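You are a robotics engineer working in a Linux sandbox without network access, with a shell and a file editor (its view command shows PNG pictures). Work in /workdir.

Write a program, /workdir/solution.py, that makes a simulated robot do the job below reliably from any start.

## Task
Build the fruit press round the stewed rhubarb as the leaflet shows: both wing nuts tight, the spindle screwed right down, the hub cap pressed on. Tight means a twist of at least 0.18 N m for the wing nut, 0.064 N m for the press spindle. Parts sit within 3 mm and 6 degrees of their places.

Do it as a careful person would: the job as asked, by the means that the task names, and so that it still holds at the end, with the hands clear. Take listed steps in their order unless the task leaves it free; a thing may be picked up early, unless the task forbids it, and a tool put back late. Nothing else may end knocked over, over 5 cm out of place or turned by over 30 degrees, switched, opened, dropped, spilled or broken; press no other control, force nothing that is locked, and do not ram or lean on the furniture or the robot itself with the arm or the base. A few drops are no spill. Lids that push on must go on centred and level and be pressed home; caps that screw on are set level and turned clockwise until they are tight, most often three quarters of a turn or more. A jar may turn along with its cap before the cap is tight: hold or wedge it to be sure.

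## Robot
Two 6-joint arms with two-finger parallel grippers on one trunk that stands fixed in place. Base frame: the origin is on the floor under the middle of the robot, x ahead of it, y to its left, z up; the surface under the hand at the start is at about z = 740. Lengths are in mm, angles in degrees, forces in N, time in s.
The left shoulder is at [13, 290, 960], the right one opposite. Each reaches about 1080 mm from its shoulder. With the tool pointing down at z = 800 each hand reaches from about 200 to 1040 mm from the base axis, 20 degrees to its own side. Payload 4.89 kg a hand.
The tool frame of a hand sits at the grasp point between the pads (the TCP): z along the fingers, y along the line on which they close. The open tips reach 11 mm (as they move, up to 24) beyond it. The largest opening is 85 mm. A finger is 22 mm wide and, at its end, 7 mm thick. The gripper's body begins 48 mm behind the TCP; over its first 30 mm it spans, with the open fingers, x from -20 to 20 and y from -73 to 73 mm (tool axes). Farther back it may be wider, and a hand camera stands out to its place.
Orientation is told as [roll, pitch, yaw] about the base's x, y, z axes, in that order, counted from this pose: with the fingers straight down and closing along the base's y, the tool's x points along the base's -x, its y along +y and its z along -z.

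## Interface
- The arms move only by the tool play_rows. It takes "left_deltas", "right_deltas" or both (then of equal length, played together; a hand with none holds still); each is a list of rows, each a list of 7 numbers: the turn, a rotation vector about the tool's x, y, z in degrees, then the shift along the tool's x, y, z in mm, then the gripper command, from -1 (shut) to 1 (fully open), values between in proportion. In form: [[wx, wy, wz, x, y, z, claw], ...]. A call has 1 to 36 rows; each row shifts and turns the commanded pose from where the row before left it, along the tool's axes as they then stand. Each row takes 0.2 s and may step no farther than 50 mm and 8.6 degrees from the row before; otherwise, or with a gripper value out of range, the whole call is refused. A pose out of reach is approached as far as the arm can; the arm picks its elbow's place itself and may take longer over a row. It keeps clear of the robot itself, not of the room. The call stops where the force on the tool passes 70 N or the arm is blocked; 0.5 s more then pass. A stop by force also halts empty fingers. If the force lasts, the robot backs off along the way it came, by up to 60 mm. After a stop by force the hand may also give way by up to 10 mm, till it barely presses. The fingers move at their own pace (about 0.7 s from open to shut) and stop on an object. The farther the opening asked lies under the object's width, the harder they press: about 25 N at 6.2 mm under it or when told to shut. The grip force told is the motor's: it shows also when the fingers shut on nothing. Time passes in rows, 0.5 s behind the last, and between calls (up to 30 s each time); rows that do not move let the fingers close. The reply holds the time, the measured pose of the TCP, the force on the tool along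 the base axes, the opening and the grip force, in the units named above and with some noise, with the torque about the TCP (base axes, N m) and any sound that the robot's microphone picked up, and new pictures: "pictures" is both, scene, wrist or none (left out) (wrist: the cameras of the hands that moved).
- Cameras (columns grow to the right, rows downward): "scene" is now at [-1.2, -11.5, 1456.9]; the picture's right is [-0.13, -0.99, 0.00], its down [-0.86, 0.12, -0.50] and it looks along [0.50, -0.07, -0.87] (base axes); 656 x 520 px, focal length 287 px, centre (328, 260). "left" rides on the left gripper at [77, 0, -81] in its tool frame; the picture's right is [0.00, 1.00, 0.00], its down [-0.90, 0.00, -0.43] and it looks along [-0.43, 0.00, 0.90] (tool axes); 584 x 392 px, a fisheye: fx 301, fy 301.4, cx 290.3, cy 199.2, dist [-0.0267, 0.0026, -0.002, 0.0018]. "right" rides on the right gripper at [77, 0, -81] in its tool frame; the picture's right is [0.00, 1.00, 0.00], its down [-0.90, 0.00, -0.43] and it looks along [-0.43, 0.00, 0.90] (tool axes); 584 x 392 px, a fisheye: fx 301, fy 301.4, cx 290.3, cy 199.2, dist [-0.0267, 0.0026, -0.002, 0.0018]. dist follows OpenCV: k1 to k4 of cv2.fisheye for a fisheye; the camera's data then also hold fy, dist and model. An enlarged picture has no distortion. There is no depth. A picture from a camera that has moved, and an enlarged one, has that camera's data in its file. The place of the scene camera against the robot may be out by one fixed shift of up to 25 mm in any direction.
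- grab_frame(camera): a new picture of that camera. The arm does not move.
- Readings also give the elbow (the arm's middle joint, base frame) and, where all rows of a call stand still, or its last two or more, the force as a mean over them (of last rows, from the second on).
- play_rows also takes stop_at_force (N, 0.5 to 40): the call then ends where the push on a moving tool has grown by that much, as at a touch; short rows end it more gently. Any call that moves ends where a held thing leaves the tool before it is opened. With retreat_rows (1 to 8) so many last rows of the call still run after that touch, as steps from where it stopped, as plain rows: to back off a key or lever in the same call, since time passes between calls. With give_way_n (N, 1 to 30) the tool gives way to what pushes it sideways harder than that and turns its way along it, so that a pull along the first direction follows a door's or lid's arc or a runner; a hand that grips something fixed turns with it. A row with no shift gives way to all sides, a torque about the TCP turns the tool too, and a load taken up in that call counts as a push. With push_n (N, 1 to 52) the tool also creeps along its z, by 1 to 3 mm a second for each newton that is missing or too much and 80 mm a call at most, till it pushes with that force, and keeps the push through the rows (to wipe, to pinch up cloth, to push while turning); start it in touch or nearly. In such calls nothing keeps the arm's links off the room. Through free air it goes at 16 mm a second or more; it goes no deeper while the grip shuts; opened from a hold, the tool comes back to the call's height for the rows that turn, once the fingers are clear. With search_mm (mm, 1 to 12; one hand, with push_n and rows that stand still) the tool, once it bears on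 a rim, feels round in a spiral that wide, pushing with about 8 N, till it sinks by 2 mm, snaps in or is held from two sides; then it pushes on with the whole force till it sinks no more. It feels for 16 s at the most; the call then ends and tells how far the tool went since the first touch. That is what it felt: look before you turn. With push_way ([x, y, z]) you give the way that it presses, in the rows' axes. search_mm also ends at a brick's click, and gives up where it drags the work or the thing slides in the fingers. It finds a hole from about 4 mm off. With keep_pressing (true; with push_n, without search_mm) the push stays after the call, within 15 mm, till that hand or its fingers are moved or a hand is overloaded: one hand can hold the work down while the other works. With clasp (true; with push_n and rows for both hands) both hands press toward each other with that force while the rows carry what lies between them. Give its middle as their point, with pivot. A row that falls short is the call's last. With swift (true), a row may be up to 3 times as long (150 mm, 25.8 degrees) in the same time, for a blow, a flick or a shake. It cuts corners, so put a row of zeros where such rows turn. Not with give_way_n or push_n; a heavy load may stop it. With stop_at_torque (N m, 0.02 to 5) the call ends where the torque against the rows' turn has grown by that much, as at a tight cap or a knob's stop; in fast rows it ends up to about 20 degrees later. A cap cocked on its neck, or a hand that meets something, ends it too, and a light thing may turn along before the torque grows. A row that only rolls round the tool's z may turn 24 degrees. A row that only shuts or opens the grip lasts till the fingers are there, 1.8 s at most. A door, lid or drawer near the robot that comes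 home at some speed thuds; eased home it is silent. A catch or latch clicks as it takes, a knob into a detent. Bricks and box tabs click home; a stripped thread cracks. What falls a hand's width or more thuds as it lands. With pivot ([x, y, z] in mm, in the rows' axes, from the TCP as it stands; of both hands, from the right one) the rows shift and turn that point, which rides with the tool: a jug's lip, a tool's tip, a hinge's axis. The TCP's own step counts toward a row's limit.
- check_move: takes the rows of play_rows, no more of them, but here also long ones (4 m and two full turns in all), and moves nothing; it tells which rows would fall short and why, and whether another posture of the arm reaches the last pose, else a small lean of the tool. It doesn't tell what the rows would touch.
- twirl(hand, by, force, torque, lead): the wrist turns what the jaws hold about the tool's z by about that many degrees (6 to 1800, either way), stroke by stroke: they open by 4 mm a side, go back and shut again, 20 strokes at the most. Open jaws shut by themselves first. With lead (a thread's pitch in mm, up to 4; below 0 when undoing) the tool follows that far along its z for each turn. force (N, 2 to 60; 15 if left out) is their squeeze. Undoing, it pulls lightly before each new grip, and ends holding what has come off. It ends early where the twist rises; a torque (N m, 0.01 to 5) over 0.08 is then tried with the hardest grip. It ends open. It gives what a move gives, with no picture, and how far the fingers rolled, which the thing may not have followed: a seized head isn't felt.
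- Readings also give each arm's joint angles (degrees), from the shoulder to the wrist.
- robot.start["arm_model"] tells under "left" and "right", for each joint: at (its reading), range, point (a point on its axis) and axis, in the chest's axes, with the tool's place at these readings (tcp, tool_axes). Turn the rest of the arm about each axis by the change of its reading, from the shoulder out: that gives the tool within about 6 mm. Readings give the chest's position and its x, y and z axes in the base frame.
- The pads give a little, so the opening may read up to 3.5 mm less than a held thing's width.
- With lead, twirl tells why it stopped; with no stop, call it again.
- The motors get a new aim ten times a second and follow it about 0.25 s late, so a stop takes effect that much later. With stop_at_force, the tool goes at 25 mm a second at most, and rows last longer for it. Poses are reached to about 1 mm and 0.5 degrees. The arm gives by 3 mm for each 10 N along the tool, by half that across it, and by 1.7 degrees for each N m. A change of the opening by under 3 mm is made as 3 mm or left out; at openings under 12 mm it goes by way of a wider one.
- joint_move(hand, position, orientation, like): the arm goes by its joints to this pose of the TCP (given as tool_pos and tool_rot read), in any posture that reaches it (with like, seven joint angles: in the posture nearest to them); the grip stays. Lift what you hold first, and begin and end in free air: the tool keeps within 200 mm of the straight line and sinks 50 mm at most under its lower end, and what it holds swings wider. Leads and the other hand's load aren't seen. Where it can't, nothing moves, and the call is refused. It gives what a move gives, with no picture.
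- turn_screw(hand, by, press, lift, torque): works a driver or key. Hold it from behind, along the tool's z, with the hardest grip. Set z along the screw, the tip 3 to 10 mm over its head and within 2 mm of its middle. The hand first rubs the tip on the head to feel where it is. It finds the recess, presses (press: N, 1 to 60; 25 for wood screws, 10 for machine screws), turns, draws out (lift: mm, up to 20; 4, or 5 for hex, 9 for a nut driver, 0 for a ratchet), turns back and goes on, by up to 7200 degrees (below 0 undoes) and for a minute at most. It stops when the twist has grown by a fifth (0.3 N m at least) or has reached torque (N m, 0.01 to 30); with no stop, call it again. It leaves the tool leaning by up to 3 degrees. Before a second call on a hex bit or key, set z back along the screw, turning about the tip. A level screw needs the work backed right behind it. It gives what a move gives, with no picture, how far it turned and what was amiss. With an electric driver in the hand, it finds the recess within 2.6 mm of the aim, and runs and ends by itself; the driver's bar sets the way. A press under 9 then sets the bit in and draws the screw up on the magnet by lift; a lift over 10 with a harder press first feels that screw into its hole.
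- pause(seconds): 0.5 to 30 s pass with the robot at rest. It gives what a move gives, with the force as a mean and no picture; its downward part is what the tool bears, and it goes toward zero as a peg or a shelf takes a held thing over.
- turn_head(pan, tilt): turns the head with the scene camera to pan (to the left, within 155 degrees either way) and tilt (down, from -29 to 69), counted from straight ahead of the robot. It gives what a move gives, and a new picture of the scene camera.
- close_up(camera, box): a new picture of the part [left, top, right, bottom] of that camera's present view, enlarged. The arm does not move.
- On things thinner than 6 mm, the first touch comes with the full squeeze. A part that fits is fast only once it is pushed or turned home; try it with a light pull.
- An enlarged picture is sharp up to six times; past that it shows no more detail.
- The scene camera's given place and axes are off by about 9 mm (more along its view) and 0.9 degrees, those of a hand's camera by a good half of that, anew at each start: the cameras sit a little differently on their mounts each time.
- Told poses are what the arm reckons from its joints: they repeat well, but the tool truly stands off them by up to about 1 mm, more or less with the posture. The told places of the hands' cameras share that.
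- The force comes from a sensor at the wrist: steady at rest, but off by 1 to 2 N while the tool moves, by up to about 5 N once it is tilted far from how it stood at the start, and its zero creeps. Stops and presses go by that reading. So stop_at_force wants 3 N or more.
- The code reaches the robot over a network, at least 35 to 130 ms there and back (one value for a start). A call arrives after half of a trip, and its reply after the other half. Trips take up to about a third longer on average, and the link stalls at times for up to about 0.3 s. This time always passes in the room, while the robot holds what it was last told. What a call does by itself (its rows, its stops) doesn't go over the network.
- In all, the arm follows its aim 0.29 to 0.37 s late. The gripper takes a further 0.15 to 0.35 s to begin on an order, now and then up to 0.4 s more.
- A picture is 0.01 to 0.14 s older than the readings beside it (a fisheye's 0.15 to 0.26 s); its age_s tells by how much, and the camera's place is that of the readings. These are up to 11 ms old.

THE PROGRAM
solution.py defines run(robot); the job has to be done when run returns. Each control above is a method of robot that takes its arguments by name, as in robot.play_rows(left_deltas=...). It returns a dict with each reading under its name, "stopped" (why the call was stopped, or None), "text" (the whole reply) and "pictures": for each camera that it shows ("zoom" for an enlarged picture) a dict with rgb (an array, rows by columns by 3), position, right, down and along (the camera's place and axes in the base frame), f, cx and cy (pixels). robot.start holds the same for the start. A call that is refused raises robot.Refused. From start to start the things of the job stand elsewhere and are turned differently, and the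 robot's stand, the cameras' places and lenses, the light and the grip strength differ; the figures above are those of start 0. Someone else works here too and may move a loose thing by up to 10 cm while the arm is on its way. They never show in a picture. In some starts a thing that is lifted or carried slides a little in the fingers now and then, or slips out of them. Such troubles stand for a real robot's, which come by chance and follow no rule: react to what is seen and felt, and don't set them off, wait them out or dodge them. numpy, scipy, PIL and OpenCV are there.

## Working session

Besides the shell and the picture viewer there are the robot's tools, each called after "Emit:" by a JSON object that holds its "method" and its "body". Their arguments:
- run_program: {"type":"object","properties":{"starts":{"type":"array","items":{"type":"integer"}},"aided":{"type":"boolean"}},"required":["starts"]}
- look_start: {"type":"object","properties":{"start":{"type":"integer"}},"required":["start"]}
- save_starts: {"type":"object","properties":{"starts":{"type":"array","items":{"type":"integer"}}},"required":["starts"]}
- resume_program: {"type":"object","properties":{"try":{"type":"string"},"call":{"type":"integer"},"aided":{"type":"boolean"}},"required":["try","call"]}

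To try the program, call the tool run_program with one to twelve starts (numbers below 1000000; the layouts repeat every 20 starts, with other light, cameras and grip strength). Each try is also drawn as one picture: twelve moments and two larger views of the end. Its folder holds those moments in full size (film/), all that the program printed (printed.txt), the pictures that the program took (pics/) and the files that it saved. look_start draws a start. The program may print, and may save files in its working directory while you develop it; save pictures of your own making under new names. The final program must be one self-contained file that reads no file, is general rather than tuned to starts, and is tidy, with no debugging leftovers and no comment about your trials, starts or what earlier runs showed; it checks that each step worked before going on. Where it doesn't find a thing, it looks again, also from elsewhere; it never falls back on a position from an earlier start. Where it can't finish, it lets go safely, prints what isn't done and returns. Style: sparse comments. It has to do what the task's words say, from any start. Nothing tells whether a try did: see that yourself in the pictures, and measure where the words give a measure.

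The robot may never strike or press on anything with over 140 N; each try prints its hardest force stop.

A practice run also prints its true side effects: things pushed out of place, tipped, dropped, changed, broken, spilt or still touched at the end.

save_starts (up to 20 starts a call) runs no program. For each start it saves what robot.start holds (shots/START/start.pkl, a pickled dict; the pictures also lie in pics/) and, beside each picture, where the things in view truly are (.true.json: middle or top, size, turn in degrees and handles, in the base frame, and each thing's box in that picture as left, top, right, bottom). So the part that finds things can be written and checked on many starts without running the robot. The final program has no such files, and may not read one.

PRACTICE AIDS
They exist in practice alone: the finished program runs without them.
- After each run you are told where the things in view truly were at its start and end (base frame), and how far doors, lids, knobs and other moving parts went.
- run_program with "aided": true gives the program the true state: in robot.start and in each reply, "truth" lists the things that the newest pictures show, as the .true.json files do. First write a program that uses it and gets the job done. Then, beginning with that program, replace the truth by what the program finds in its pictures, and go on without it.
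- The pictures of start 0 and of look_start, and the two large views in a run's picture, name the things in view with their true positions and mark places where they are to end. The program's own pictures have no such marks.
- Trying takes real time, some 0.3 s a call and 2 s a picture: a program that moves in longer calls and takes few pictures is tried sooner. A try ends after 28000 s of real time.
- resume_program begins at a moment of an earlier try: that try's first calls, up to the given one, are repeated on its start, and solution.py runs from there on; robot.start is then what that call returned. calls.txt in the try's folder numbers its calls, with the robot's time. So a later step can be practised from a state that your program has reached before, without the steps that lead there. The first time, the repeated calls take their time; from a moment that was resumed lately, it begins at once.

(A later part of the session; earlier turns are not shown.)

View /workdir/pics/m.png

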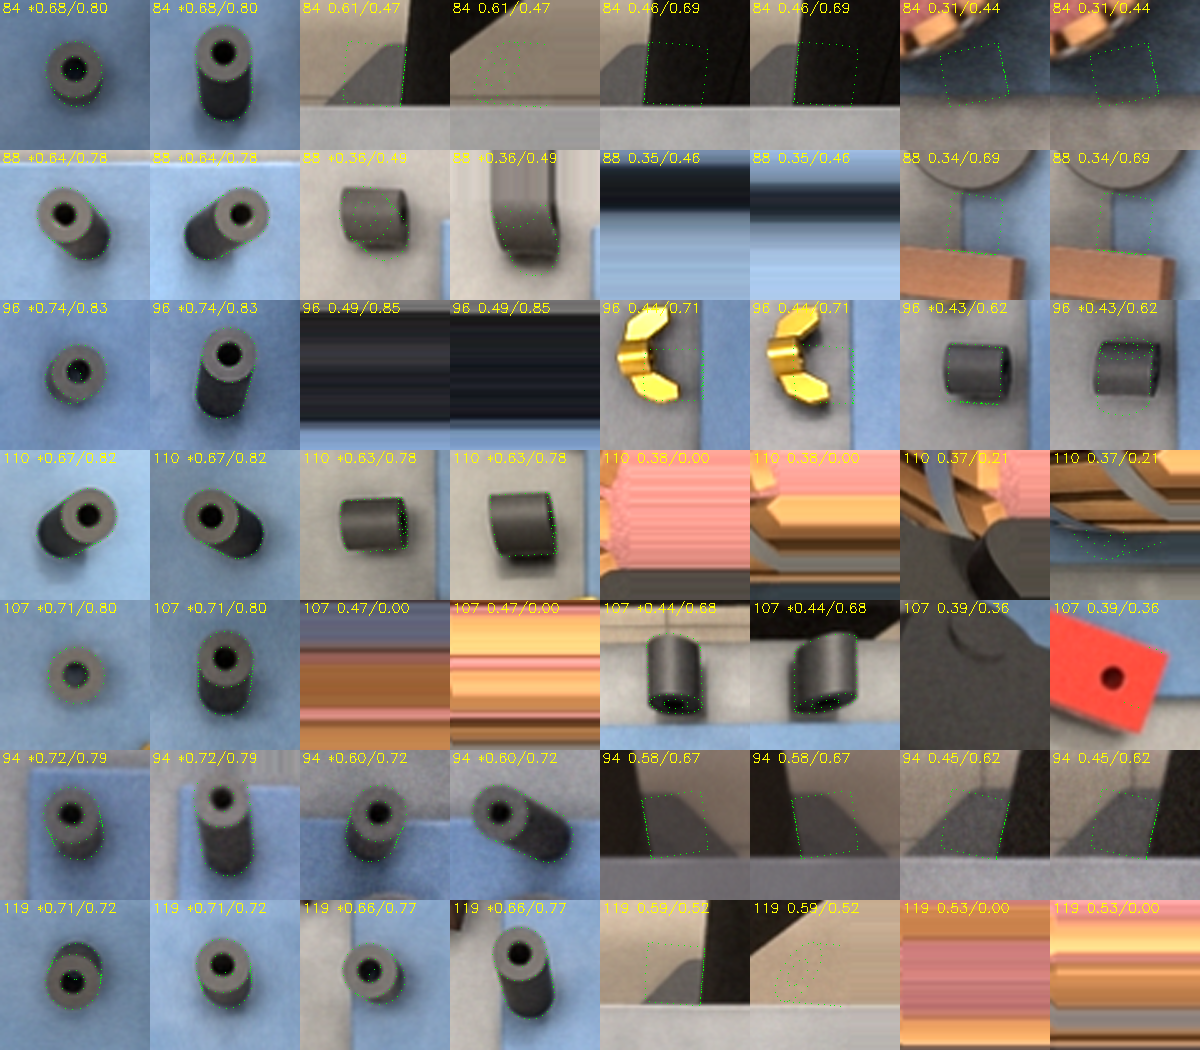

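```bash
cd /workdir && ls && wc -l src/*
```

```text
M0.pkl
build.py
d6.py
dev.py
ds.py
ed.py
lg.sh
mock.py
mockall.sh
mont.py
pics
runs
sh.sh
shots
solution.py
src
src_018
start0
states
states_bak
t_body.py
t_body2.py
t_c.py
t_c2.py
t_cal.py
t_cand.py
t_cap.py
t_case.py
t_chart.py
t_col.py
t_crop.py
t_d.py
t_dbg.py
t_det.py
t_env.py
t_f.py
t_hsv.py
t_insp.py
t_log.py
t_mat.py
t_n.py
t_nudge.py
t_over.py
t_picks.py
t_plan.py
t_resurvey.py
t_s.py
t_sc.py
t_shape.py
t_shape2.py
t_shape3.py
t_shape4.py
t_state.py
t_stuck.py
t_survey.py
t_tight.py
t_top.py
t_track.py
t_truth.py
t_truth2.py
tune.py
x1.py
x2.py
x3.py
x4.py
x5.py
x6.py
   260 src/10_geometry.py
    95 src/15_arm.py
   182 src/20_parts.py
   210 src/30_vision.py
    92 src/35_detect.py
    28 src/36_scene.py
   182 src/40_bench.py
   248 src/50_arm.py
   217 src/55_plan.py
   541 src/60_job.py
   122 src/90_debug.py
    55 src/explib.py
    57 src/xarm.py
  2289 total
```

```bash
cd /workdir && cat src/36_scene.py src/40_bench.py
```

```text
def find_base(view):
    """The base in a picture of the scene camera, whose height is known only roughly: (support, pose)."""
    level = TABLE_HEIGHT + MAT_THICKNESS
    fits = [(0.0, None)]
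    for _, R, xy in itertools.islice(blobs([view], BASE, UPRIGHT, (180, -600), (1100, 600), level + PLATE_TOP), 2):
        T = BASE.resting(R if R[0, 1] > 0 else rot('z', 180) @ R, xy, level)
        ray = unit(view.eye - T[:3, 3])
        poses = [shifted(T @ spun(a), d * ray) for a in range(-6, 7, 2) for d in range(-45, 46, 15)]
        fits += [fit([view], BASE.shape, T, np.array([20, 20, 20, 0.1, 0.1, 5]), (8, 6, 4, 3))
                 for _, T in search([view], BASE.shape, poses, grid(24, 2), 2)[:3]]
    return best_of(fits)


def find_mat(view, base):
    middle = base[:2, 3]
    _, R, xy = next(blobs([view], MAT, UPRIGHT, middle - 600, middle + 600, base[2, 3]), (0, UPRIGHT, middle))
    T = pose((*xy, base[2, 3]), R if R[0, 1] > 0 else rot('z', 180) @ R)
    T = search([view], MAT.shape, [T @ spun(a) for a in (-1, 0, 1)], grid(15, 3), 3)[0][1]
    return fit([view], MAT.shape, T, np.array([10, 10, 2, 0.3, 0.3, 3]), (8, 6, 4))


def find_leaflet(view, mat):
    poses = [mat @ flat(x, y, -MAT_THICKNESS, a)
             for x in range(-250, 251, 50) for y in (200, 250, 300) for a in range(-30, 31, 3)]
    return best_of([fit([view], LEAFLET.shape, T, np.array([20, 20, 1, 0.3, 0.3, 5]), (10, 8, 6, 4))
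                    for _, T in search([view], LEAFLET.shape, poses, grid(24, 3), 3)[:5]])


# ---------------------------------------------------------------- the bench

LOOSE_SLACK = np.array([3, 3, 3, 4, 4, 4.0])


class Trouble(Exception):
    """Something went wrong that a new look may mend."""


def slab(x, y, z, T=np.eye(4)):
    return Thing(Kind('room', None, Shape([box(x, y, *z)])), T)


def clearance(points, radii, things):
    """For each set of spheres (n, m, 3), the gap to the nearest of the things, up to 50 mm."""
    gaps = np.full(points.shape[:2], 50.0)
    radii = np.broadcast_to(radii, gaps.shape)
    for thing in things:
        corners = apply(thing.T, thing.shape.corners)
        outside = np.maximum(corners.min(0) - points, points - corners.max(0)).max(-1)
        near = outside - radii < gaps.min(1, keepdims=True)
        if near.any():
            gaps[near] = np.minimum(gaps[near], thing.distance(points[near]) - radii[near])
    return gaps.min(1)


def room_at(spots, reach, things):
    """The room that a part of that reach, and a hand over it, would have at each spot."""
    return np.minimum(clearance(spots[:, None] + 5 * UP, reach, things), clearance(spots[:, None] + 120 * UP, 75, things))


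class Bench:
    """What is known of the table and of the things on it."""

    def __init__(self):
        self.floor = [slab((-300, 1500), (-1500, 1500), (0, TABLE_HEIGHT))]
        self.room = [slab((-300, 165), (-650, 650), (0, 785))]
        self.unseen = [slab((165, 1500), (-1500, 1500), (0, 990))]
        self.things, self.mistakes, self.misgrips = [], [], []
        self.base = self.mat = None

    @property
    def level(self):
        return self.mat.T[2, 3]

    def all_of(self, kind):
        return [thing for thing in self.things if thing.kind is kind]

    def others(self, *left_out):
        return [thing for thing in self.things if thing not in left_out]

    def obstacles(self, *left_out):
        return self.others(*left_out) + self.room + self.unseen

    def round_about(self, thing):
        """The obstacles beside a thing; for one that lies on the bare table, the mat is one of them."""
        return self.obstacles(thing) + [self.mat] * int(thing.bottom < self.level - 4)

    def ground(self, xy):
        """The height of what a loose part would rest on there."""
        line = np.c_[np.tile(xy, (220, 1)), self.level + np.arange(-20, 200)]
        carriers = self.floor + [thing for thing in self.things if thing.fitted or thing.kind is REST]
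        return line[np.min([thing.distance(line) for thing in carriers], 0) < 0.5, 2].max()

    def trust(self, kind, P):
        """Parts lie on the blue mat or near it; off it, bright steel and wood are easily mistaken."""
        off = (np.abs(apply(inv(self.mat.T), P)[:, :2]) - MAT.shape.corners.max(0)[:2]).max(1)
        beside = 0 if kind in (STAND, REST) else 0.4 if kind.colour == 'mirror' else 1
        return np.where(off < -3, 1, beside / (1 + ((off - kind.shape.reach).clip(0) / 90) ** 2))

    def clashes(self, kind, T, former=None):
        """Whether the foot of such a part at T would lie inside something else."""
        P = apply(T, kind.shape.inside)
        foot = P[P[:, 2] < P[:, 2].min() + 8]
        return any(np.mean(other.distance(foot) < 1) > 0.2 for other in self.obstacles(former)
                   if {kind, other.kind} not in ({SPINDLE, STAND}, {WASHER, REST}))

    def credit(self, kind, T, former):
        """Low for a pose that floats or is sunk in, or where a near look has found nothing."""
        P = apply(T, kind.shape.cloud)
        sunk = -min(top.distance(P).min() for top in self.floor)
        afloat = min(other.distance(P).min() for other in self.floor + self.others(former))
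        afloat -= REST.shape.corners[:, 2].max() if kind is WASHER else 0
        doubts = sum(k is kind and np.linalg.norm(p - T[:3, 3]) < 20 for k, p in self.mistakes)
        return 0.4 ** doubts / (1 + (max(sunk, afloat, 0) / 7) ** 2)

    def detect(self, views, kind, low, high, count=1, former=None):
        """Likely poses of a part between low and high, the best first: (score, pose)."""
        found, level = [], former.bottom if former else self.level
        for rest in kind.rests:
            height = apply(kind.resting(rest, np.zeros(2), 0), kind.shape.cloud)[:, 2].max()
            spots = blobs(views, kind, rest, low, high, level + max(12, 0.7 * height), lambda P: self.trust(kind, P))
            laid = ((match, kind.resting(R, xy, self.ground(xy))) for match, R, xy in spots)
            for match, T in itertools.islice((x for x in laid if not self.clashes(kind, x[1], former)),
                                             count + (6 if kind is COLLAR else 3)):
                ends = [0] if abs(T[2, 2]) > 0.9 or kind.reversible else [0, 180]
                for start in [turned(T, a, apply(T, kind.shape.cloud.mean(0))) for a in ends]:
                    found += [(share * np.sqrt(match) * self.credit(kind, T, former), T)
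                              for share, T in settle(views, kind, start, 12, 9)]
        return sorted(found, key=lambda f: -f[0])

    def identify(self, views, thing):
        """The pose of a thing in close views of where it is thought to be: (support, pose)."""
        kind, shape, xy = thing.kind, thing.shape, thing.middle[:2]

        def fitted(starts):
            fits = [fit(views, shape, T, LOOSE_SLACK) for _, T in starts]
            return [(share * min(1, exposure(views, shape, T) / 0.4) - 0.05, T) for share, T in fits]

        found = [fit(views, shape, thing.T, LOOSE_SLACK)]
        if found[0][0] < 0.6 or len(kind.rests) > 1:
            span = 25 + shape.reach
            found += fitted(settle(views, kind, thing.T, 12, 9))
            found += fitted(self.detect(views, kind, xy - span, xy + span, 1, thing)[:4])
        if best_of(found)[0] < 0.78:
            xy = apply(best_of(found)[1], shape.middle)[:2]
            shifts = np.vstack([grid(15, 1.5) + rise * UP for rise in (-9, -4.5, 0, 4.5)])
            for rest in kind.rests if len(kind.rests) > 1 else ():
                poses = [kind.resting(R, xy, max(self.level, self.ground(xy))) for R in kind.turns(rest, 8)]
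                found += fitted(search(views, shape, poses, shifts, 1)[:2])
        share, T = best_of(found)
        if kind is CAP:
            T = max(T, kind.flipped(T), key=lambda way: np.sum(borne_out(views, CAP_MOUTH, way) - 0.45))
        return share, kind.flipped(T) if kind.reversible and T[2, 2] < -0.5 else T

    def take_stock(self, views):
        """Finds all loose things anew, the large ones first."""
        self.things, self.unseen = [thing for thing in self.things if thing.fitted], []
        T = search(among(views, self.obstacles()), MAT.shape, [self.mat.T], grid(45, 3), 2)[0][1]
        self.mat.T = fit(views, MAT.shape, T, np.array([10, 10, 0.05, 0.01, 0.01, 2]), (6, 4, 2, 1.3))[1]
        corners = apply(self.mat.T, MAT.shape.corners)[:, :2]
        low, high = corners.min(0) - (60, 130), corners.max(0) + (90, 100)
        for kind, count in KIT.items():
            missing = count - len(self.all_of(kind))
            for score, T in self.detect(among(views, self.obstacles()), kind, low, high, missing) if missing else []:
                thing, fellows = Thing(kind, T), self.all_of(kind)
                twice = any(np.linalg.norm(other.middle - thing.middle) < 14 for other in fellows)
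                if score > 0.12 and len(fellows) < count and not twice and not self.clashes(kind, T):
                    self.things.append(thing)

    def seated(self, thing):
        """The thing's pose, set level and down on its ground where it nearly is so."""
        T, axis = thing.T, thing.T[:3, 2] * np.copysign(1, thing.T[2, 2])
        if 0 < angle_between(axis, UP) < min(6, 180 / thing.shape.reach):
            T = turned(T, angle_between(axis, UP), thing.middle, np.cross(axis, UP))
        grounds = self.floor + (self.all_of(REST) if thing.kind is WASHER else [])
        P = apply(T, thing.shape.cloud)
        lowest = min(top.distance(P + 3 * UP).min() for top in grounds) - 3
        return shifted(T, -lowest * UP) if abs(lowest) < 2.5 else thing.T

    def bad_memories(self, T):
        """A cost for each of the tool's poses that is like one which has failed."""
        cost = np.zeros(len(T))
        for failed in self.misgrips:
            alike = np.abs(np.sum(T[:, :3, 1:3] * failed[:3, 1:3], 1)).min(1) > 0.985
            cost += 150 * (alike & (np.linalg.norm(T[:, :3, 3] - failed[:3, 3], axis=1) < 3))
        return cost

    def neighbours(self, thing, reach):
        """The loose things within reach of this one, the nearest first."""
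        P = apply(thing.T, thing.shape.cloud)
        gaps = {other: other.distance(P).min() for other in self.others(thing) if not other.fitted}
        return sorted((other for other in gaps if gaps[other] < reach), key=gaps.get)

    def lying_on(self, thing):
        P = np.vstack([apply(thing.T, thing.shape.cloud) + rise * UP for rise in (3, 8, 15)])
        return [other for other in self.neighbours(thing, 15)
                if other.middle[2] > thing.middle[2] and other.distance(P).min() < -1.5]

    def free_spots(self, thing, count=8):
        """Places on the mat with room for the thing and the hand, roomy and near ones first."""
        local, limit = grid(400, 20), MAT.shape.corners.max(0)[:2] - thing.shape.reach - 10
        spots = apply(self.mat.T, local[np.all(np.abs(local[:, :2]) < limit, 1)])
        room = room_at(spots, thing.shape.reach, self.obstacles(thing))
        handy = elbow_room(spots) > 350
        found = []
        for i in np.argsort(np.linalg.norm(spots - thing.middle, axis=1) - 12 * room):
            if handy[i] and room[i] > 12 and len(found) < count and all(np.linalg.norm(spots[i] - p) > 45 for p in found):
                found.append(spots[i])
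        return found
```

```bash
cd /workdir && cat src/60_job.py
```

```text
# ---------------------------------------------------------------- the job

ATTEMPTS = 20


class Job:
    def __init__(self, robot):
        self.robot, self.bench = robot, Bench()
        self.arms = {hand: Arm(robot, hand, self.bench) for hand in SIDE}
        self.arm = self.arms['left']
        self.surveys = 0
        self.done = 0

    def build(self):
        self.get_bearings()
        self.survey()
        self.assemble()

    def assemble(self):
        while self.done < len(STEPS):
            self.fit_part(STEPS[self.done])
            self.done += 1

    def use(self, hand):
        """That arm, with the other one out of the way."""
        if self.arm.hand != hand:
            self.arm.park()
            self.arm = self.arms[hand]
        return self.arm

    @property
    def both(self):
        return sorted(self.arms.values(), key=lambda arm: arm is not self.arm)

    def arm_for(self, p):
        along = apply(inv(self.bench.base.T), p)[0]
        return self.use('left' if along < -130 else 'right' if along > 60 else self.arm.hand)

    # ------------------------------------------------------------ finding things

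    def get_bearings(self):
        for arm in self.arms.values():
            arm.park()
        self.furnish(*self.overview())
        for hand in SIDE:
            self.calibrate_camera(self.use(hand))

    def furnish(self, base, mat, leaflet):
        bench = self.bench
        bench.base, bench.mat = Thing(BASE, base), Thing(MAT, mat)
        bench.base.fitted = True
        bench.things.append(bench.base)
        bench.floor.append(bench.mat)
        behind = [slab((-520, -100), (200, 420), (-9, 60), mat), slab((-1500, 1500), (420, 600), (-9, 1000), mat)]
        bench.room += [Thing(EASEL, leaflet), *behind]
        bench.unseen = [slab((-600, 600), (-220, 260), (-9, 100), mat)]

    def overview(self):
        """The poses of base, mat and leaflet, as the scene camera tells them."""
        for pan, tilt in (None, None), (0, 58), (-20, 52), (20, 52), (0, 42):
            reply = self.robot.turn_head(pan=pan, tilt=tilt) if tilt else self.robot.grab_frame(camera='scene')
            view = View(reply['pictures']['scene'], np.eye(4), np.eye(4))
            share, base = find_base(view)
            if share > 0.45:
                share, mat = find_mat(view, base)
                if share > 0.45:
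                    level = (TABLE_HEIGHT + MAT_THICKNESS - base[2, 3]) * UP
                    leaflet = shifted(find_leaflet(view, mat)[1], level)
                    return shifted(base, level), flat(*mat[:2, 3], (base[:3, 3] + level)[2], yaw_of(mat)), leaflet
        raise Trouble('the base of the press is not in sight')

    def calibrate_camera(self, arm):
        """Learns from looks at the base how the hand's camera sits, and where the base is for this arm."""
        bench, s, views = self.bench, -SIDE[arm.hand], []
        T = bench.base.T
        sights = [((0, 0, 40), 270, 0, 0, 360), ((0, 0, 60), 270, -60, 10, 330), ((0, 0, 60), 270, 75, 20, 330),
                  ((-POST, 0, 150), 190, 30, 35, 150), ((POST, 0, 150), 190, -30, 35, 150)]
        for point, distance, yaw, tilt, size in sights:
            p = apply(T, point)
            arm.visit(p, distance, (tilt, tilt - 15), s * yaw)
            views.append(arm.look(p, size))
            if len(views) == 1:
                T = search(views, BASE.shape, [T @ spun(a) for a in range(-4, 5, 2)], grid(42, 3), 3)[0][1]
                T = fit(views, BASE.shape, T, np.array([20, 20, 2, 0.1, 0.1, 5]), (6, 4, 3, 2))[1]
        sight = [BASE.shape, T, views]
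        calibrate(arm.mount, [sight], (8, 8, 6, 6, 4, 4, 3, 2.5, 1.6, 1), 20)
        sight[1][2, 3] = self.feel_plate(sight[1]) - PLATE_TOP
        calibrate(arm.mount, [sight], (2.5, 1.6, 1, 0.7, 0.6), 0.001)
        if support(views, BASE.shape, sight[1]) < 0.4:
            raise Trouble('the base of the press is not made out')
        arm.base = sight[1]
        level = flat(*arm.base[:3, 3], yaw_of(arm.base))
        change = level @ inv(flat(*bench.base.T[:3, 3], yaw_of(bench.base.T)))
        bench.base.T = level
        for thing in [bench.mat] + bench.room[1:] + bench.unseen:
            thing.T = change @ thing.T

    def feel_plate(self, base):
        """The height of the base's plate, by touch."""
        arm, opening = self.arm, 30
        middle = apply(base, (0, 0, PLATE_TOP))
        choices = np.array([backed(pose(middle, rot('z', a) @ DOWN), reach_of_tips(opening)) for a in range(0, 360, 15)])
        gaps = np.min([arm.gaps(backed(choices, back), opening, [Thing(POSTS, base)]) for back in (0, 25, 50)], 0)
        cost = np.where(within_reach(arm.hand, choices) & (gaps > 12), arm.travel(choices) - 5 * gaps, np.inf)
        for T in choices[np.argsort(cost)[:min(np.isfinite(cost).sum(), 3)]]:
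            if arm.move(backed(T, 45), opening, [T]):
                arm.trim(backed(T, 15))
                short = arm.touch(backed(T, -8), 3.5, 2.5)
                tips = apply(arm.tool, [(x, y, reach_of_tips(opening)) for x in (-11, 11) for y in (-22, 22)])
                arm.glide(backed(T, 45))
                if abs(short - 8) < 6:
                    return tips[:, 2].min()
        return middle[2]

    def survey(self):
        """Looks over the whole table and finds all loose things anew, each time from other places."""
        bench, views = self.bench, []
        aside, tilt = [((0, 0), 0), ((90, -50), -15), ((-70, 50), 15), ((160, 0), 0)][self.surveys % 4]
        self.surveys += 1
        stations = [('right', 60), ('right', 350), ('left', -270)]
        for hand, x in sorted(stations, key=lambda station: station[0] != self.arm.hand):
            for y in (-24, 146) if x != 350 else (146, -24):
                arm, p = self.use(hand), apply(bench.mat.T, (x + np.sign(x) * aside[0], y + aside[1], 0))
                arm.visit(p, 320, (tilt, tilt - 15, tilt + 15), 0)
                views.append(arm.look(p, 420))
        bench.take_stock(views)

    def close_looks(self, thing):
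        arm, p, reach = self.arm_for(thing.middle), thing.middle, thing.shape.reach
        views = []
        for tilts in (0, -12, 15), (35, -38, -52):
            arm.visit(p, 165 + reach, tilts, seen=thing)
            views.append(arm.look(p, 2 * reach + 45))
        return among(views, self.bench.others(thing))

    def inspect(self, thing):
        """Fits the thing's pose to two close looks, and tells whether they bear it out."""
        for _ in range(2):
            views, expected = self.close_looks(thing), thing.middle
            share, thing.T = self.bench.identify(views, thing)
            if share < 0.3 or np.linalg.norm(thing.middle - expected) < (22 if share > 0.8 else 8):
                break
        for other in self.bench.neighbours(thing, 22):
            part, T = fit(among(views, self.bench.others(other)), other.shape, other.T, np.array([2, 2, 1, 1, 1, 2.0]))
            other.T = T if part > 0.55 else other.T
        return share > thing.kind.sure

    def locate(self, kind, thing):
        """That thing, or else another loose one of its kind, seen from near."""
        bench = self.bench
        for _ in range(5):
            if thing not in bench.things:
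                loose = [other for other in bench.all_of(kind) if not other.fitted]
                thing = min(loose, key=lambda other: np.linalg.norm(other.middle - bench.base.middle), default=None)
            if thing:
                if self.inspect(thing):
                    return thing
                bench.mistakes.append((kind, thing.T[:3, 3]))
            self.survey()
        raise Trouble(f'the {kind.name} is not in sight')

    # ------------------------------------------------------------ one step of the leaflet

    def fit_part(self, step):
        thing, problem = None, None
        for _ in range(ATTEMPTS):
            try:
                thing = self.locate(step.kind, thing)
                if not self.in_place(thing, step):
                    self.bring(thing, step)
                elif self.finish(thing, step):
                    thing.fitted = True
                    return
            except Trouble as trouble:
                problem = trouble
                self.recover()
        raise Trouble(problem or f'the {step.kind.name} does not sit right')

    def bring(self, thing, step):
        """Takes the part one move nearer to its place, or else makes it easier to grip."""
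        if any(self.clear_away(other) for other in self.bench.lying_on(thing)) or self.press_level(thing):
            return
        if thing.misses > 1 and self.nudge(thing):
            return
        if self.pick(thing, step, RANKS):
            self.put(step, RANKS)
        elif not (self.clear_away(self.hindrance(thing, step)) or self.nudge(thing)):
            raise Trouble(f'there is no way to grip the {thing.kind.name}')

    def press_level(self, nut):
        """Levels the wings of a nut that lies rolled on its side; tells whether it tried to."""
        arm, again, nut.levelled = self.arm, nut.levelled, False
        if nut.kind is not NUT or again or abs(tilt_of(nut.T) - 90) > 12 or abs(nut.T[2, 0]) < 0.09:
            return False
        T = np.array([Grasp(WING_FACES, facing).at(self.bench.seated(nut)) for facing in (0, 1)])
        cost = working_cost(arm, T, WING_FACES.width, 30, self.bench.obstacles(nut))
        T = T[cost.argmin()]
        if np.isinf(cost.min()) or not arm.move(backed(T, 22), WING_FACES.width, [T]):
            return False
        nut.levelled = True
        self.last_look(nut)
        arm.trim(backed(T, 12))
        arm.touch(backed(T, -3), 3.5, 2.5)
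        arm.glide(backed(arm.aim, 25), 5)
        nut.T = turned(nut.T, np.degrees(np.arcsin(nut.T[2, 0])) * np.sign(-nut.T[2, 1]), nut.T[:3, 3], nut.T[:3, 2])
        return True

    def nudge(self, thing):
        """Slides a small part to where it has more room; tells whether there was a way to."""
        if thing.shape.reach > 30 or thing.bottom > self.bench.level + 3:
            return False
        thing.T = self.bench.seated(thing)
        for arm in self.both:
            for start, end in shoves(arm, thing):
                if self.use(arm.hand).move(shifted(start, 32 * UP), FORK, [start, end]):
                    way, thing.misses = unit(end[:3, 3] - start[:3, 3]), 0
                    self.bench.misgrips.append(start)
                    arm.trim(shifted(start, 25 * UP))
                    if arm.touch(start, 3.5) < 2:
                        arm.touch(end, 8)
                        tips = apply(arm.tool, (0, 0, reach_of_tips(FORK)))
                        thing.T = shifted(thing.T, max(0, (tips - thing.middle) @ way + 19) * way)
                        arm.glide(shifted(arm.aim, -4 * way))
                    arm.glide(shifted(arm.aim, 35 * UP))
                    return True
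        return False

    def clear_away(self, thing):
        possible = thing and thing.kind.pinches and self.inspect(thing) and self.pick(thing, None, RANKS[1:])
        if possible:
            self.put(None, RANKS[1:])
        return possible

    def hindrance(self, thing, step):
        """The loose neighbour without which the part could be gripped, if there is one."""
        bench, things = self.bench, self.bench.things
        try:
            for other in bench.neighbours(thing, 60):
                bench.things = bench.others(other) if other.kind.pinches else bench.things
                if any(plans(self.both, thing, step, RANKS)):
                    return other
        finally:
            bench.things = things

    def in_place(self, thing, step):
        aside, above, turn = step.miss(thing.T, self.arm.base)
        lowest = step.thread.seat - step.place[2, 3] if step.thread else 0
        highest = step.entry if step.kind is CAP else 0
        return aside < 2.2 and lowest - 3 < above < highest + 3 and turn < 4.5

    def finish(self, thing, step):
        if step.thread:
            return self.screw_down(thing, step)
        return self.press_home(thing, step) if step.kind is CAP else True

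    def recover(self):
        arm = self.arm
        if arm.held and self.still_holds():
            arm.width = arm.gap
            try:
                self.lift()
                self.put(None, RANKS[1:])
            except Trouble:
                if arm.held and self.still_holds():
                    self.set_down()
        if arm.opening == SHUT:
            arm.grip(min(OPEN_WIDE, max(arm.gap, arm.width) + SPARE))

    def pick(self, thing, step, ranks):
        """Grips and lifts the part; tells whether there was a way to."""
        thing.T = self.bench.seated(thing)
        for arm, grasp in plans(self.both, thing, step, ranks):
            T, width = grasp.at(thing.T), grasp.pinch.width
            top = apply(inv(T) @ thing.T, thing.shape.corners)[:, 2].min()
            standoff = np.clip(reach_of_tips(width) - top + 8, 20, 45)
            if self.use(arm.hand).move(backed(T, standoff), width + SPARE, [T, shifted(T, 30 * UP)]):
                break
        else:
            return False
        self.last_look(thing)
        T = grasp.at(thing.T)
        arm.trim(backed(T, standoff - 3))
        self.bench.misgrips.append(T)
        thing.misses += 1
        if not (self.reach_round(T, width) and self.close_on(thing, width)):
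            arm.glide(backed(arm.aim, 25))
            raise Trouble(f'the fingers missed the {thing.kind.name}')
        hold = inv(arm.tool) @ thing.T
        arm.held, arm.hold = thing, shifted(hold, (0, -apply(hold, grasp.pinch.middle)[1], 0))
        self.lift()
        self.check_hold()
        if apply(arm.hold, grasp.pinch.middle)[2] - apply(hold, grasp.pinch.middle)[2] > 6:
            self.set_down()
            raise Trouble(f'the {thing.kind.name} slid in the fingers')
        self.bench.misgrips.pop()
        thing.misses = 0
        return True

    def reach_round(self, T, width):
        """Lowers the open fingers to T. Near the ground they feel for it, and leave room for their swing."""
        arm = self.arm
        arm.aim = arm.tool
        if arm.gaps(T[None], width, self.bench.floor)[0] > 1.4:
            return arm.touch(T, 3.5) < 2.5
        if arm.touch(backed(T, -4), 3.5) > 6.5:
            return False
        arm.glide(shifted(arm.aim, (reach_of_tips(width) - reach_of_tips(arm.gap) + 0.4) * UP))
        return True

    def close_on(self, thing, width):
        arm = self.arm
        arm.width = width
        for opening in (width + 3, width - 2.5) if thing.kind is NUT else ():
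            arm.grip(opening)
        arm.grip(SHUT)
        if max(width - 4.5, 2) < arm.gap < width + 3.5:
            return True
        arm.grip(min(OPEN_WIDE, max(arm.gap, width) + SPARE))
        return False

    def last_look(self, thing):
        """Checks, with the fingers just over it, that the thing still lies as it did."""
        views = among([self.arm.look(thing.middle, 2 * thing.shape.reach + 45)], self.bench.others(thing))
        share, T = fit(views, thing.shape, thing.T, np.array([1.5, 1.5, 0.3, 0.5, 0.5, 2]), (2, 1.3, 1, 0.7))
        if share < 0.35 or apart(T, thing.T)[0] > 3:
            raise Trouble(f'the {thing.kind.name} has moved')
        thing.T = T

    def lift(self):
        """Raises the held part straight up till it is clear of its neighbours."""
        arm = self.arm
        heights = np.arange(25, 200, 10)
        T = shifted(np.tile(arm.aim, (len(heights), 1, 1)), heights[:, None] * UP)
        gaps = clearance(spread(T @ arm.hold, arm.held.shape.cloud), 0, self.bench.others(arm.held))
        arm.glide(T[np.argmax(gaps > 12)], 10)

    def still_holds(self):
        arm = self.arm
        if arm.gap < 2:
            arm.held.T, arm.held = arm.tool @ arm.hold, None
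        return arm.held is not None

    def check_hold(self):
        """Sees how the part lies in the fingers now."""
        arm = self.arm
        thing, T = arm.held, arm.tool @ arm.hold
        if not self.still_holds():
            raise Trouble(f'the {thing.kind.name} slipped out')
        if abs(arm.gap - arm.width) > 4.5:
            raise Trouble(f'the {thing.kind.name} has turned in the fingers')
        views = among([arm.look(apply(T, thing.shape.middle), 2 * thing.shape.reach + 45)], self.bench.others(thing))
        axes, pads = arm.tool[:3, :3], apply(arm.tool, (0, 0, reach_of_tips(arm.gap) - 5))
        found = [fit(views, thing.shape, T, np.array([0.5, 0.5, 1.0, 1.5, 3, 1.5]), (1.6, 1.0, 0.7), axes)]
        swung = [turned(T, a, pads, axes[:, 1]) for a in range(-40, 41, 4)]
        for _, T in search(views, thing.shape, swung, np.arange(-6, 20.0)[:, None] * -UP, 0.7)[:2]:
            share, T = fit(views, thing.shape, T, np.array([1.5, 0.5, 1.5, 1.5, 4, 1.5]), (1.6, 1.0, 0.7), axes)
            found.append((share - 0.1, T))
        arm.hold = inv(arm.tool) @ best_of(found)[1]

    def put(self, step, ranks=RANKS):
        """Takes the held part to the best place that this grip allows, and lets it go there."""
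        arm = self.arm
        thing = arm.held
        for _ in range(5):
            hold = arm.hold
            place, T = best_place(arm, thing, step, hold, arm.width, ranks)
            if place is None:
                raise Trouble(f'there is no room to set the {thing.kind.name} down')
            if not arm.move(shifted(T, (place.entry + 16) * UP), onward=[T], pace=0.5 if thing.kind is BASKET else 1):
                raise Trouble(f'there is no way to the place of the {thing.kind.name}')
            self.check_hold()
            if max(apart(hold, arm.hold)) < 4:
                break
        else:
            raise Trouble(f'the {thing.kind.name} keeps shifting in the fingers')
        self.lower(place, T @ hold @ inv(arm.hold))
        if place.step and step.thread:
            self.start_thread(step)
        self.let_go()

    def let_go(self):
        arm = self.arm
        arm.held.T, arm.held = arm.tool @ arm.hold, None
        arm.grip(arm.width + SPARE)
        arm.glide(backed(arm.aim, 35))

    def set_down(self):
        """Lowers what is held onto whatever lies under it."""
        arm = self.arm
        arm.aim = arm.tool
        arm.touch(shifted(arm.aim, (TABLE_HEIGHT - arm.aim[2, 3]) * UP), 4)
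        self.let_go()

    def lower(self, place, T):
        arm = self.arm
        for height in (14,) if np.isinf(place.slack) else (9, 4):
            arm.trim(shifted(T, (place.entry + height) * UP))
        for search_width in (4, 0):
            end = shifted(arm.aim, (T[2, 3] - 6 - arm.aim[2, 3]) * UP)
            short = arm.touch(end, place.push) - 6
            if not self.still_holds():
                raise Trouble('the part slipped out')
            if short < place.slack:
                return
            if search_width and place.entry > 5:
                way = (-UP @ arm.tool[:3, :3]).tolist()
                arm.play(arm.still(2), push_n=10, search_mm=search_width, push_way=way)
                arm.aim = arm.tool
        raise Trouble(f'the {arm.held.kind.name} does not go down')

    # ------------------------------------------------------------ threads and the cap

    def start_thread(self, step):
        """Turns the held part onto its thread, and tries with a light pull that it has caught."""
        arm = self.arm
        axis = apply(arm.aim @ arm.hold, (0, 0, 0))
        path = [turned(arm.aim, -a, axis) for a in np.linspace(0, FIRST_TURN, 37)]
        if arm.play(rows_along(path, SHUT), push_n=5, stop_at_torque=0.15):
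            reached = np.argmin([apart(arm.tool, T)[1] for T in path])
            arm.play(rows_along([arm.tool, *path[reached::-1]], SHUT))
        top = arm.tool
        path = [top, shifted(top, 6 * UP), shifted(top, 1.2 * UP)]
        arm.play(rows_along(path[:2], SHUT, 3) + arm.still(2))
        arm.aim = arm.tool
        if arm.tool[2, 3] - top[2, 3] > 1.8 and arm.force[2] > -5:
            raise Trouble(f'the {step.kind.name} did not catch its thread')
        arm.play(rows_along(path[1:], SHUT) + arm.still(2))
        arm.aim = arm.tool

    def take_for_turning(self, thing, step):
        """Grips a part on its thread, with the wrist wound back."""
        arm, thread = self.arm, step.thread
        centre = arm.base @ step.place
        upright = flat(*centre[:2, 3], thing.T[2, 3], yaw_of(thing.T))
        T = np.array([Grasp(thread.pinch).at(way) for way in thing.kind.likenesses(upright, 10)])
        fine = np.all([within_reach(arm.hand, T @ spun(a)) for a in np.linspace(0, thread.stroke, 21)], 0)
        if not fine.any():
            fine = np.all([within_reach(arm.hand, T @ spun(a)) for a in (0, 45, 90)], 0)
        T = T[fine][0]
        if apart(arm.aim, T)[0] > 8 or tilt_of(arm.aim) < 178:
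            if not arm.move(backed(T, 40), thread.sweep, [T]):
                raise Trouble(f'there is no way to the {thing.kind.name}')
            arm.trim(backed(T, 25))
            if arm.touch(T, 4) > 2:
                raise Trouble(f'the fingers did not get round the {thing.kind.name}')
        else:
            q = solve_arm(arm.hand, np.array([arm.aim, T]))[0][:, 5]
            self.roll(SIDE[arm.hand] * (q[0] - q[1]), 24)
            arm.trim(T)
        zero = (arm.twist + 2 * arm.steady_twist(2)) / 3
        arm.width = thread.pinch.width
        arm.grip(SHUT)
        if abs(arm.gap - arm.width) > 4:
            raise Trouble(f'the fingers missed the {thing.kind.name}')
        return zero

    def roll(self, degrees, step, **options):
        """Rolls the tool clockwise; tells how far it went, and whether a stop ended it."""
        arm = self.arm
        start, before = arm.aim, solve_arm(arm.hand, arm.tool[None])[0][0, 5]
        n = int(np.ceil(abs(degrees) / step))
        stopped = arm.play([[0, 0, degrees / n, 0, 0, 0, claw(arm.opening)]] * n, **options)
        went = SIDE[arm.hand] * (before - solve_arm(arm.hand, arm.tool[None])[0][0, 5])
        arm.aim = start @ spun(went if stopped else degrees)
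        if 'push_n' in options:
            arm.aim[2, 3] = arm.tool[2, 3]
        return went, stopped

    def turn(self, thing, thread, degrees, step, **options):
        went, stopped = self.roll(degrees, step, **options)
        thing.T = shifted(thing.T @ spun(-went), -thread.pitch * went / 360 * UP)
        return stopped

    def turn_left(self):
        """How far the wrist can still roll clockwise."""
        arm = self.arm
        return JOINT_RANGE[5, 1] + SIDE[arm.hand] * solve_arm(arm.hand, arm.aim[None])[0][0, 5]

    def screw_down(self, thing, step):
        arm, thread = self.arm, step.thread
        seat = arm.base[2, 3] + thread.seat
        for _ in range(24):
            zero = self.take_for_turning(thing, step)
            degrees = min(thread.stroke, self.turn_left())
            free = np.clip((thing.T[2, 3] - seat - 1.5) / thread.pitch * 360, 0, degrees)
            felt = False
            for span, pace in (free, 24), (degrees - free, 6):
                if span > 3 and not felt:
                    felt = self.turn(thing, thread, span, pace, push_n=2, stop_at_torque=thread.snug)
            tight = felt and self.tighten(thing, thread, zero)
            arm.grip(thread.sweep)
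            if tight:
                arm.glide(backed(arm.aim, 40))
                return self.inspect(thing) and abs(thing.T[2, 3] - seat) < 3
        return False

    def tighten(self, thing, thread, zero):
        """Turns in small steps till the torque has held, at rest, in several of them."""
        arm, proof = self.arm, 0
        for _ in range(40):
            share = (min(arm.twist, arm.steady_twist(1)) - zero) / thread.torque
            proof += share if share > 1 else 0
            if proof >= 3 or self.turn_left() < 5:
                break
            self.turn(thing, thread, 3, 3)
        return proof >= 3

    def press_home(self, cap, step):
        arm = self.arm
        top = apply(cap.T, (0, 0, CAP.shape.corners[:, 2].max()))
        T = np.array([backed(pose(top, rot('z', a) @ DOWN), reach_of_tips(0)) for a in range(0, 360, 20)])
        T = T[np.argmin(np.where(within_reach(arm.hand, T), arm.travel(T), np.inf))]
        if not arm.move(backed(T, 25), 1, [T]):
            raise Trouble('there is no way to the hub cap')
        arm.grip(SHUT)
        arm.trim(backed(T, 6))
        arm.touch(backed(T, -4), 5)
        arm.play(arm.still(14), push_n=52)
        arm.aim = arm.tool
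        arm.glide(backed(arm.aim, 50))
        return self.inspect(cap) and step.miss(cap.T, arm.base)[1] < (2.5 if arm.snapped else 1)

    def leave(self):
        """Lets go of what is held, as gently as may be, and clears the hands."""
        arm = self.arm
        if arm.held:
            self.set_down()
        arm.park()


def run(robot):
    job = Job(robot)
    for stage in job.build, job.leave:
        try:
            stage()
        except (Trouble, robot.Refused) as trouble:
            print('Stopped:', trouble)
    if job.done < len(STEPS):
        print('Not fitted:', ', '.join(step.kind.name for step in STEPS[job.done:]))
```

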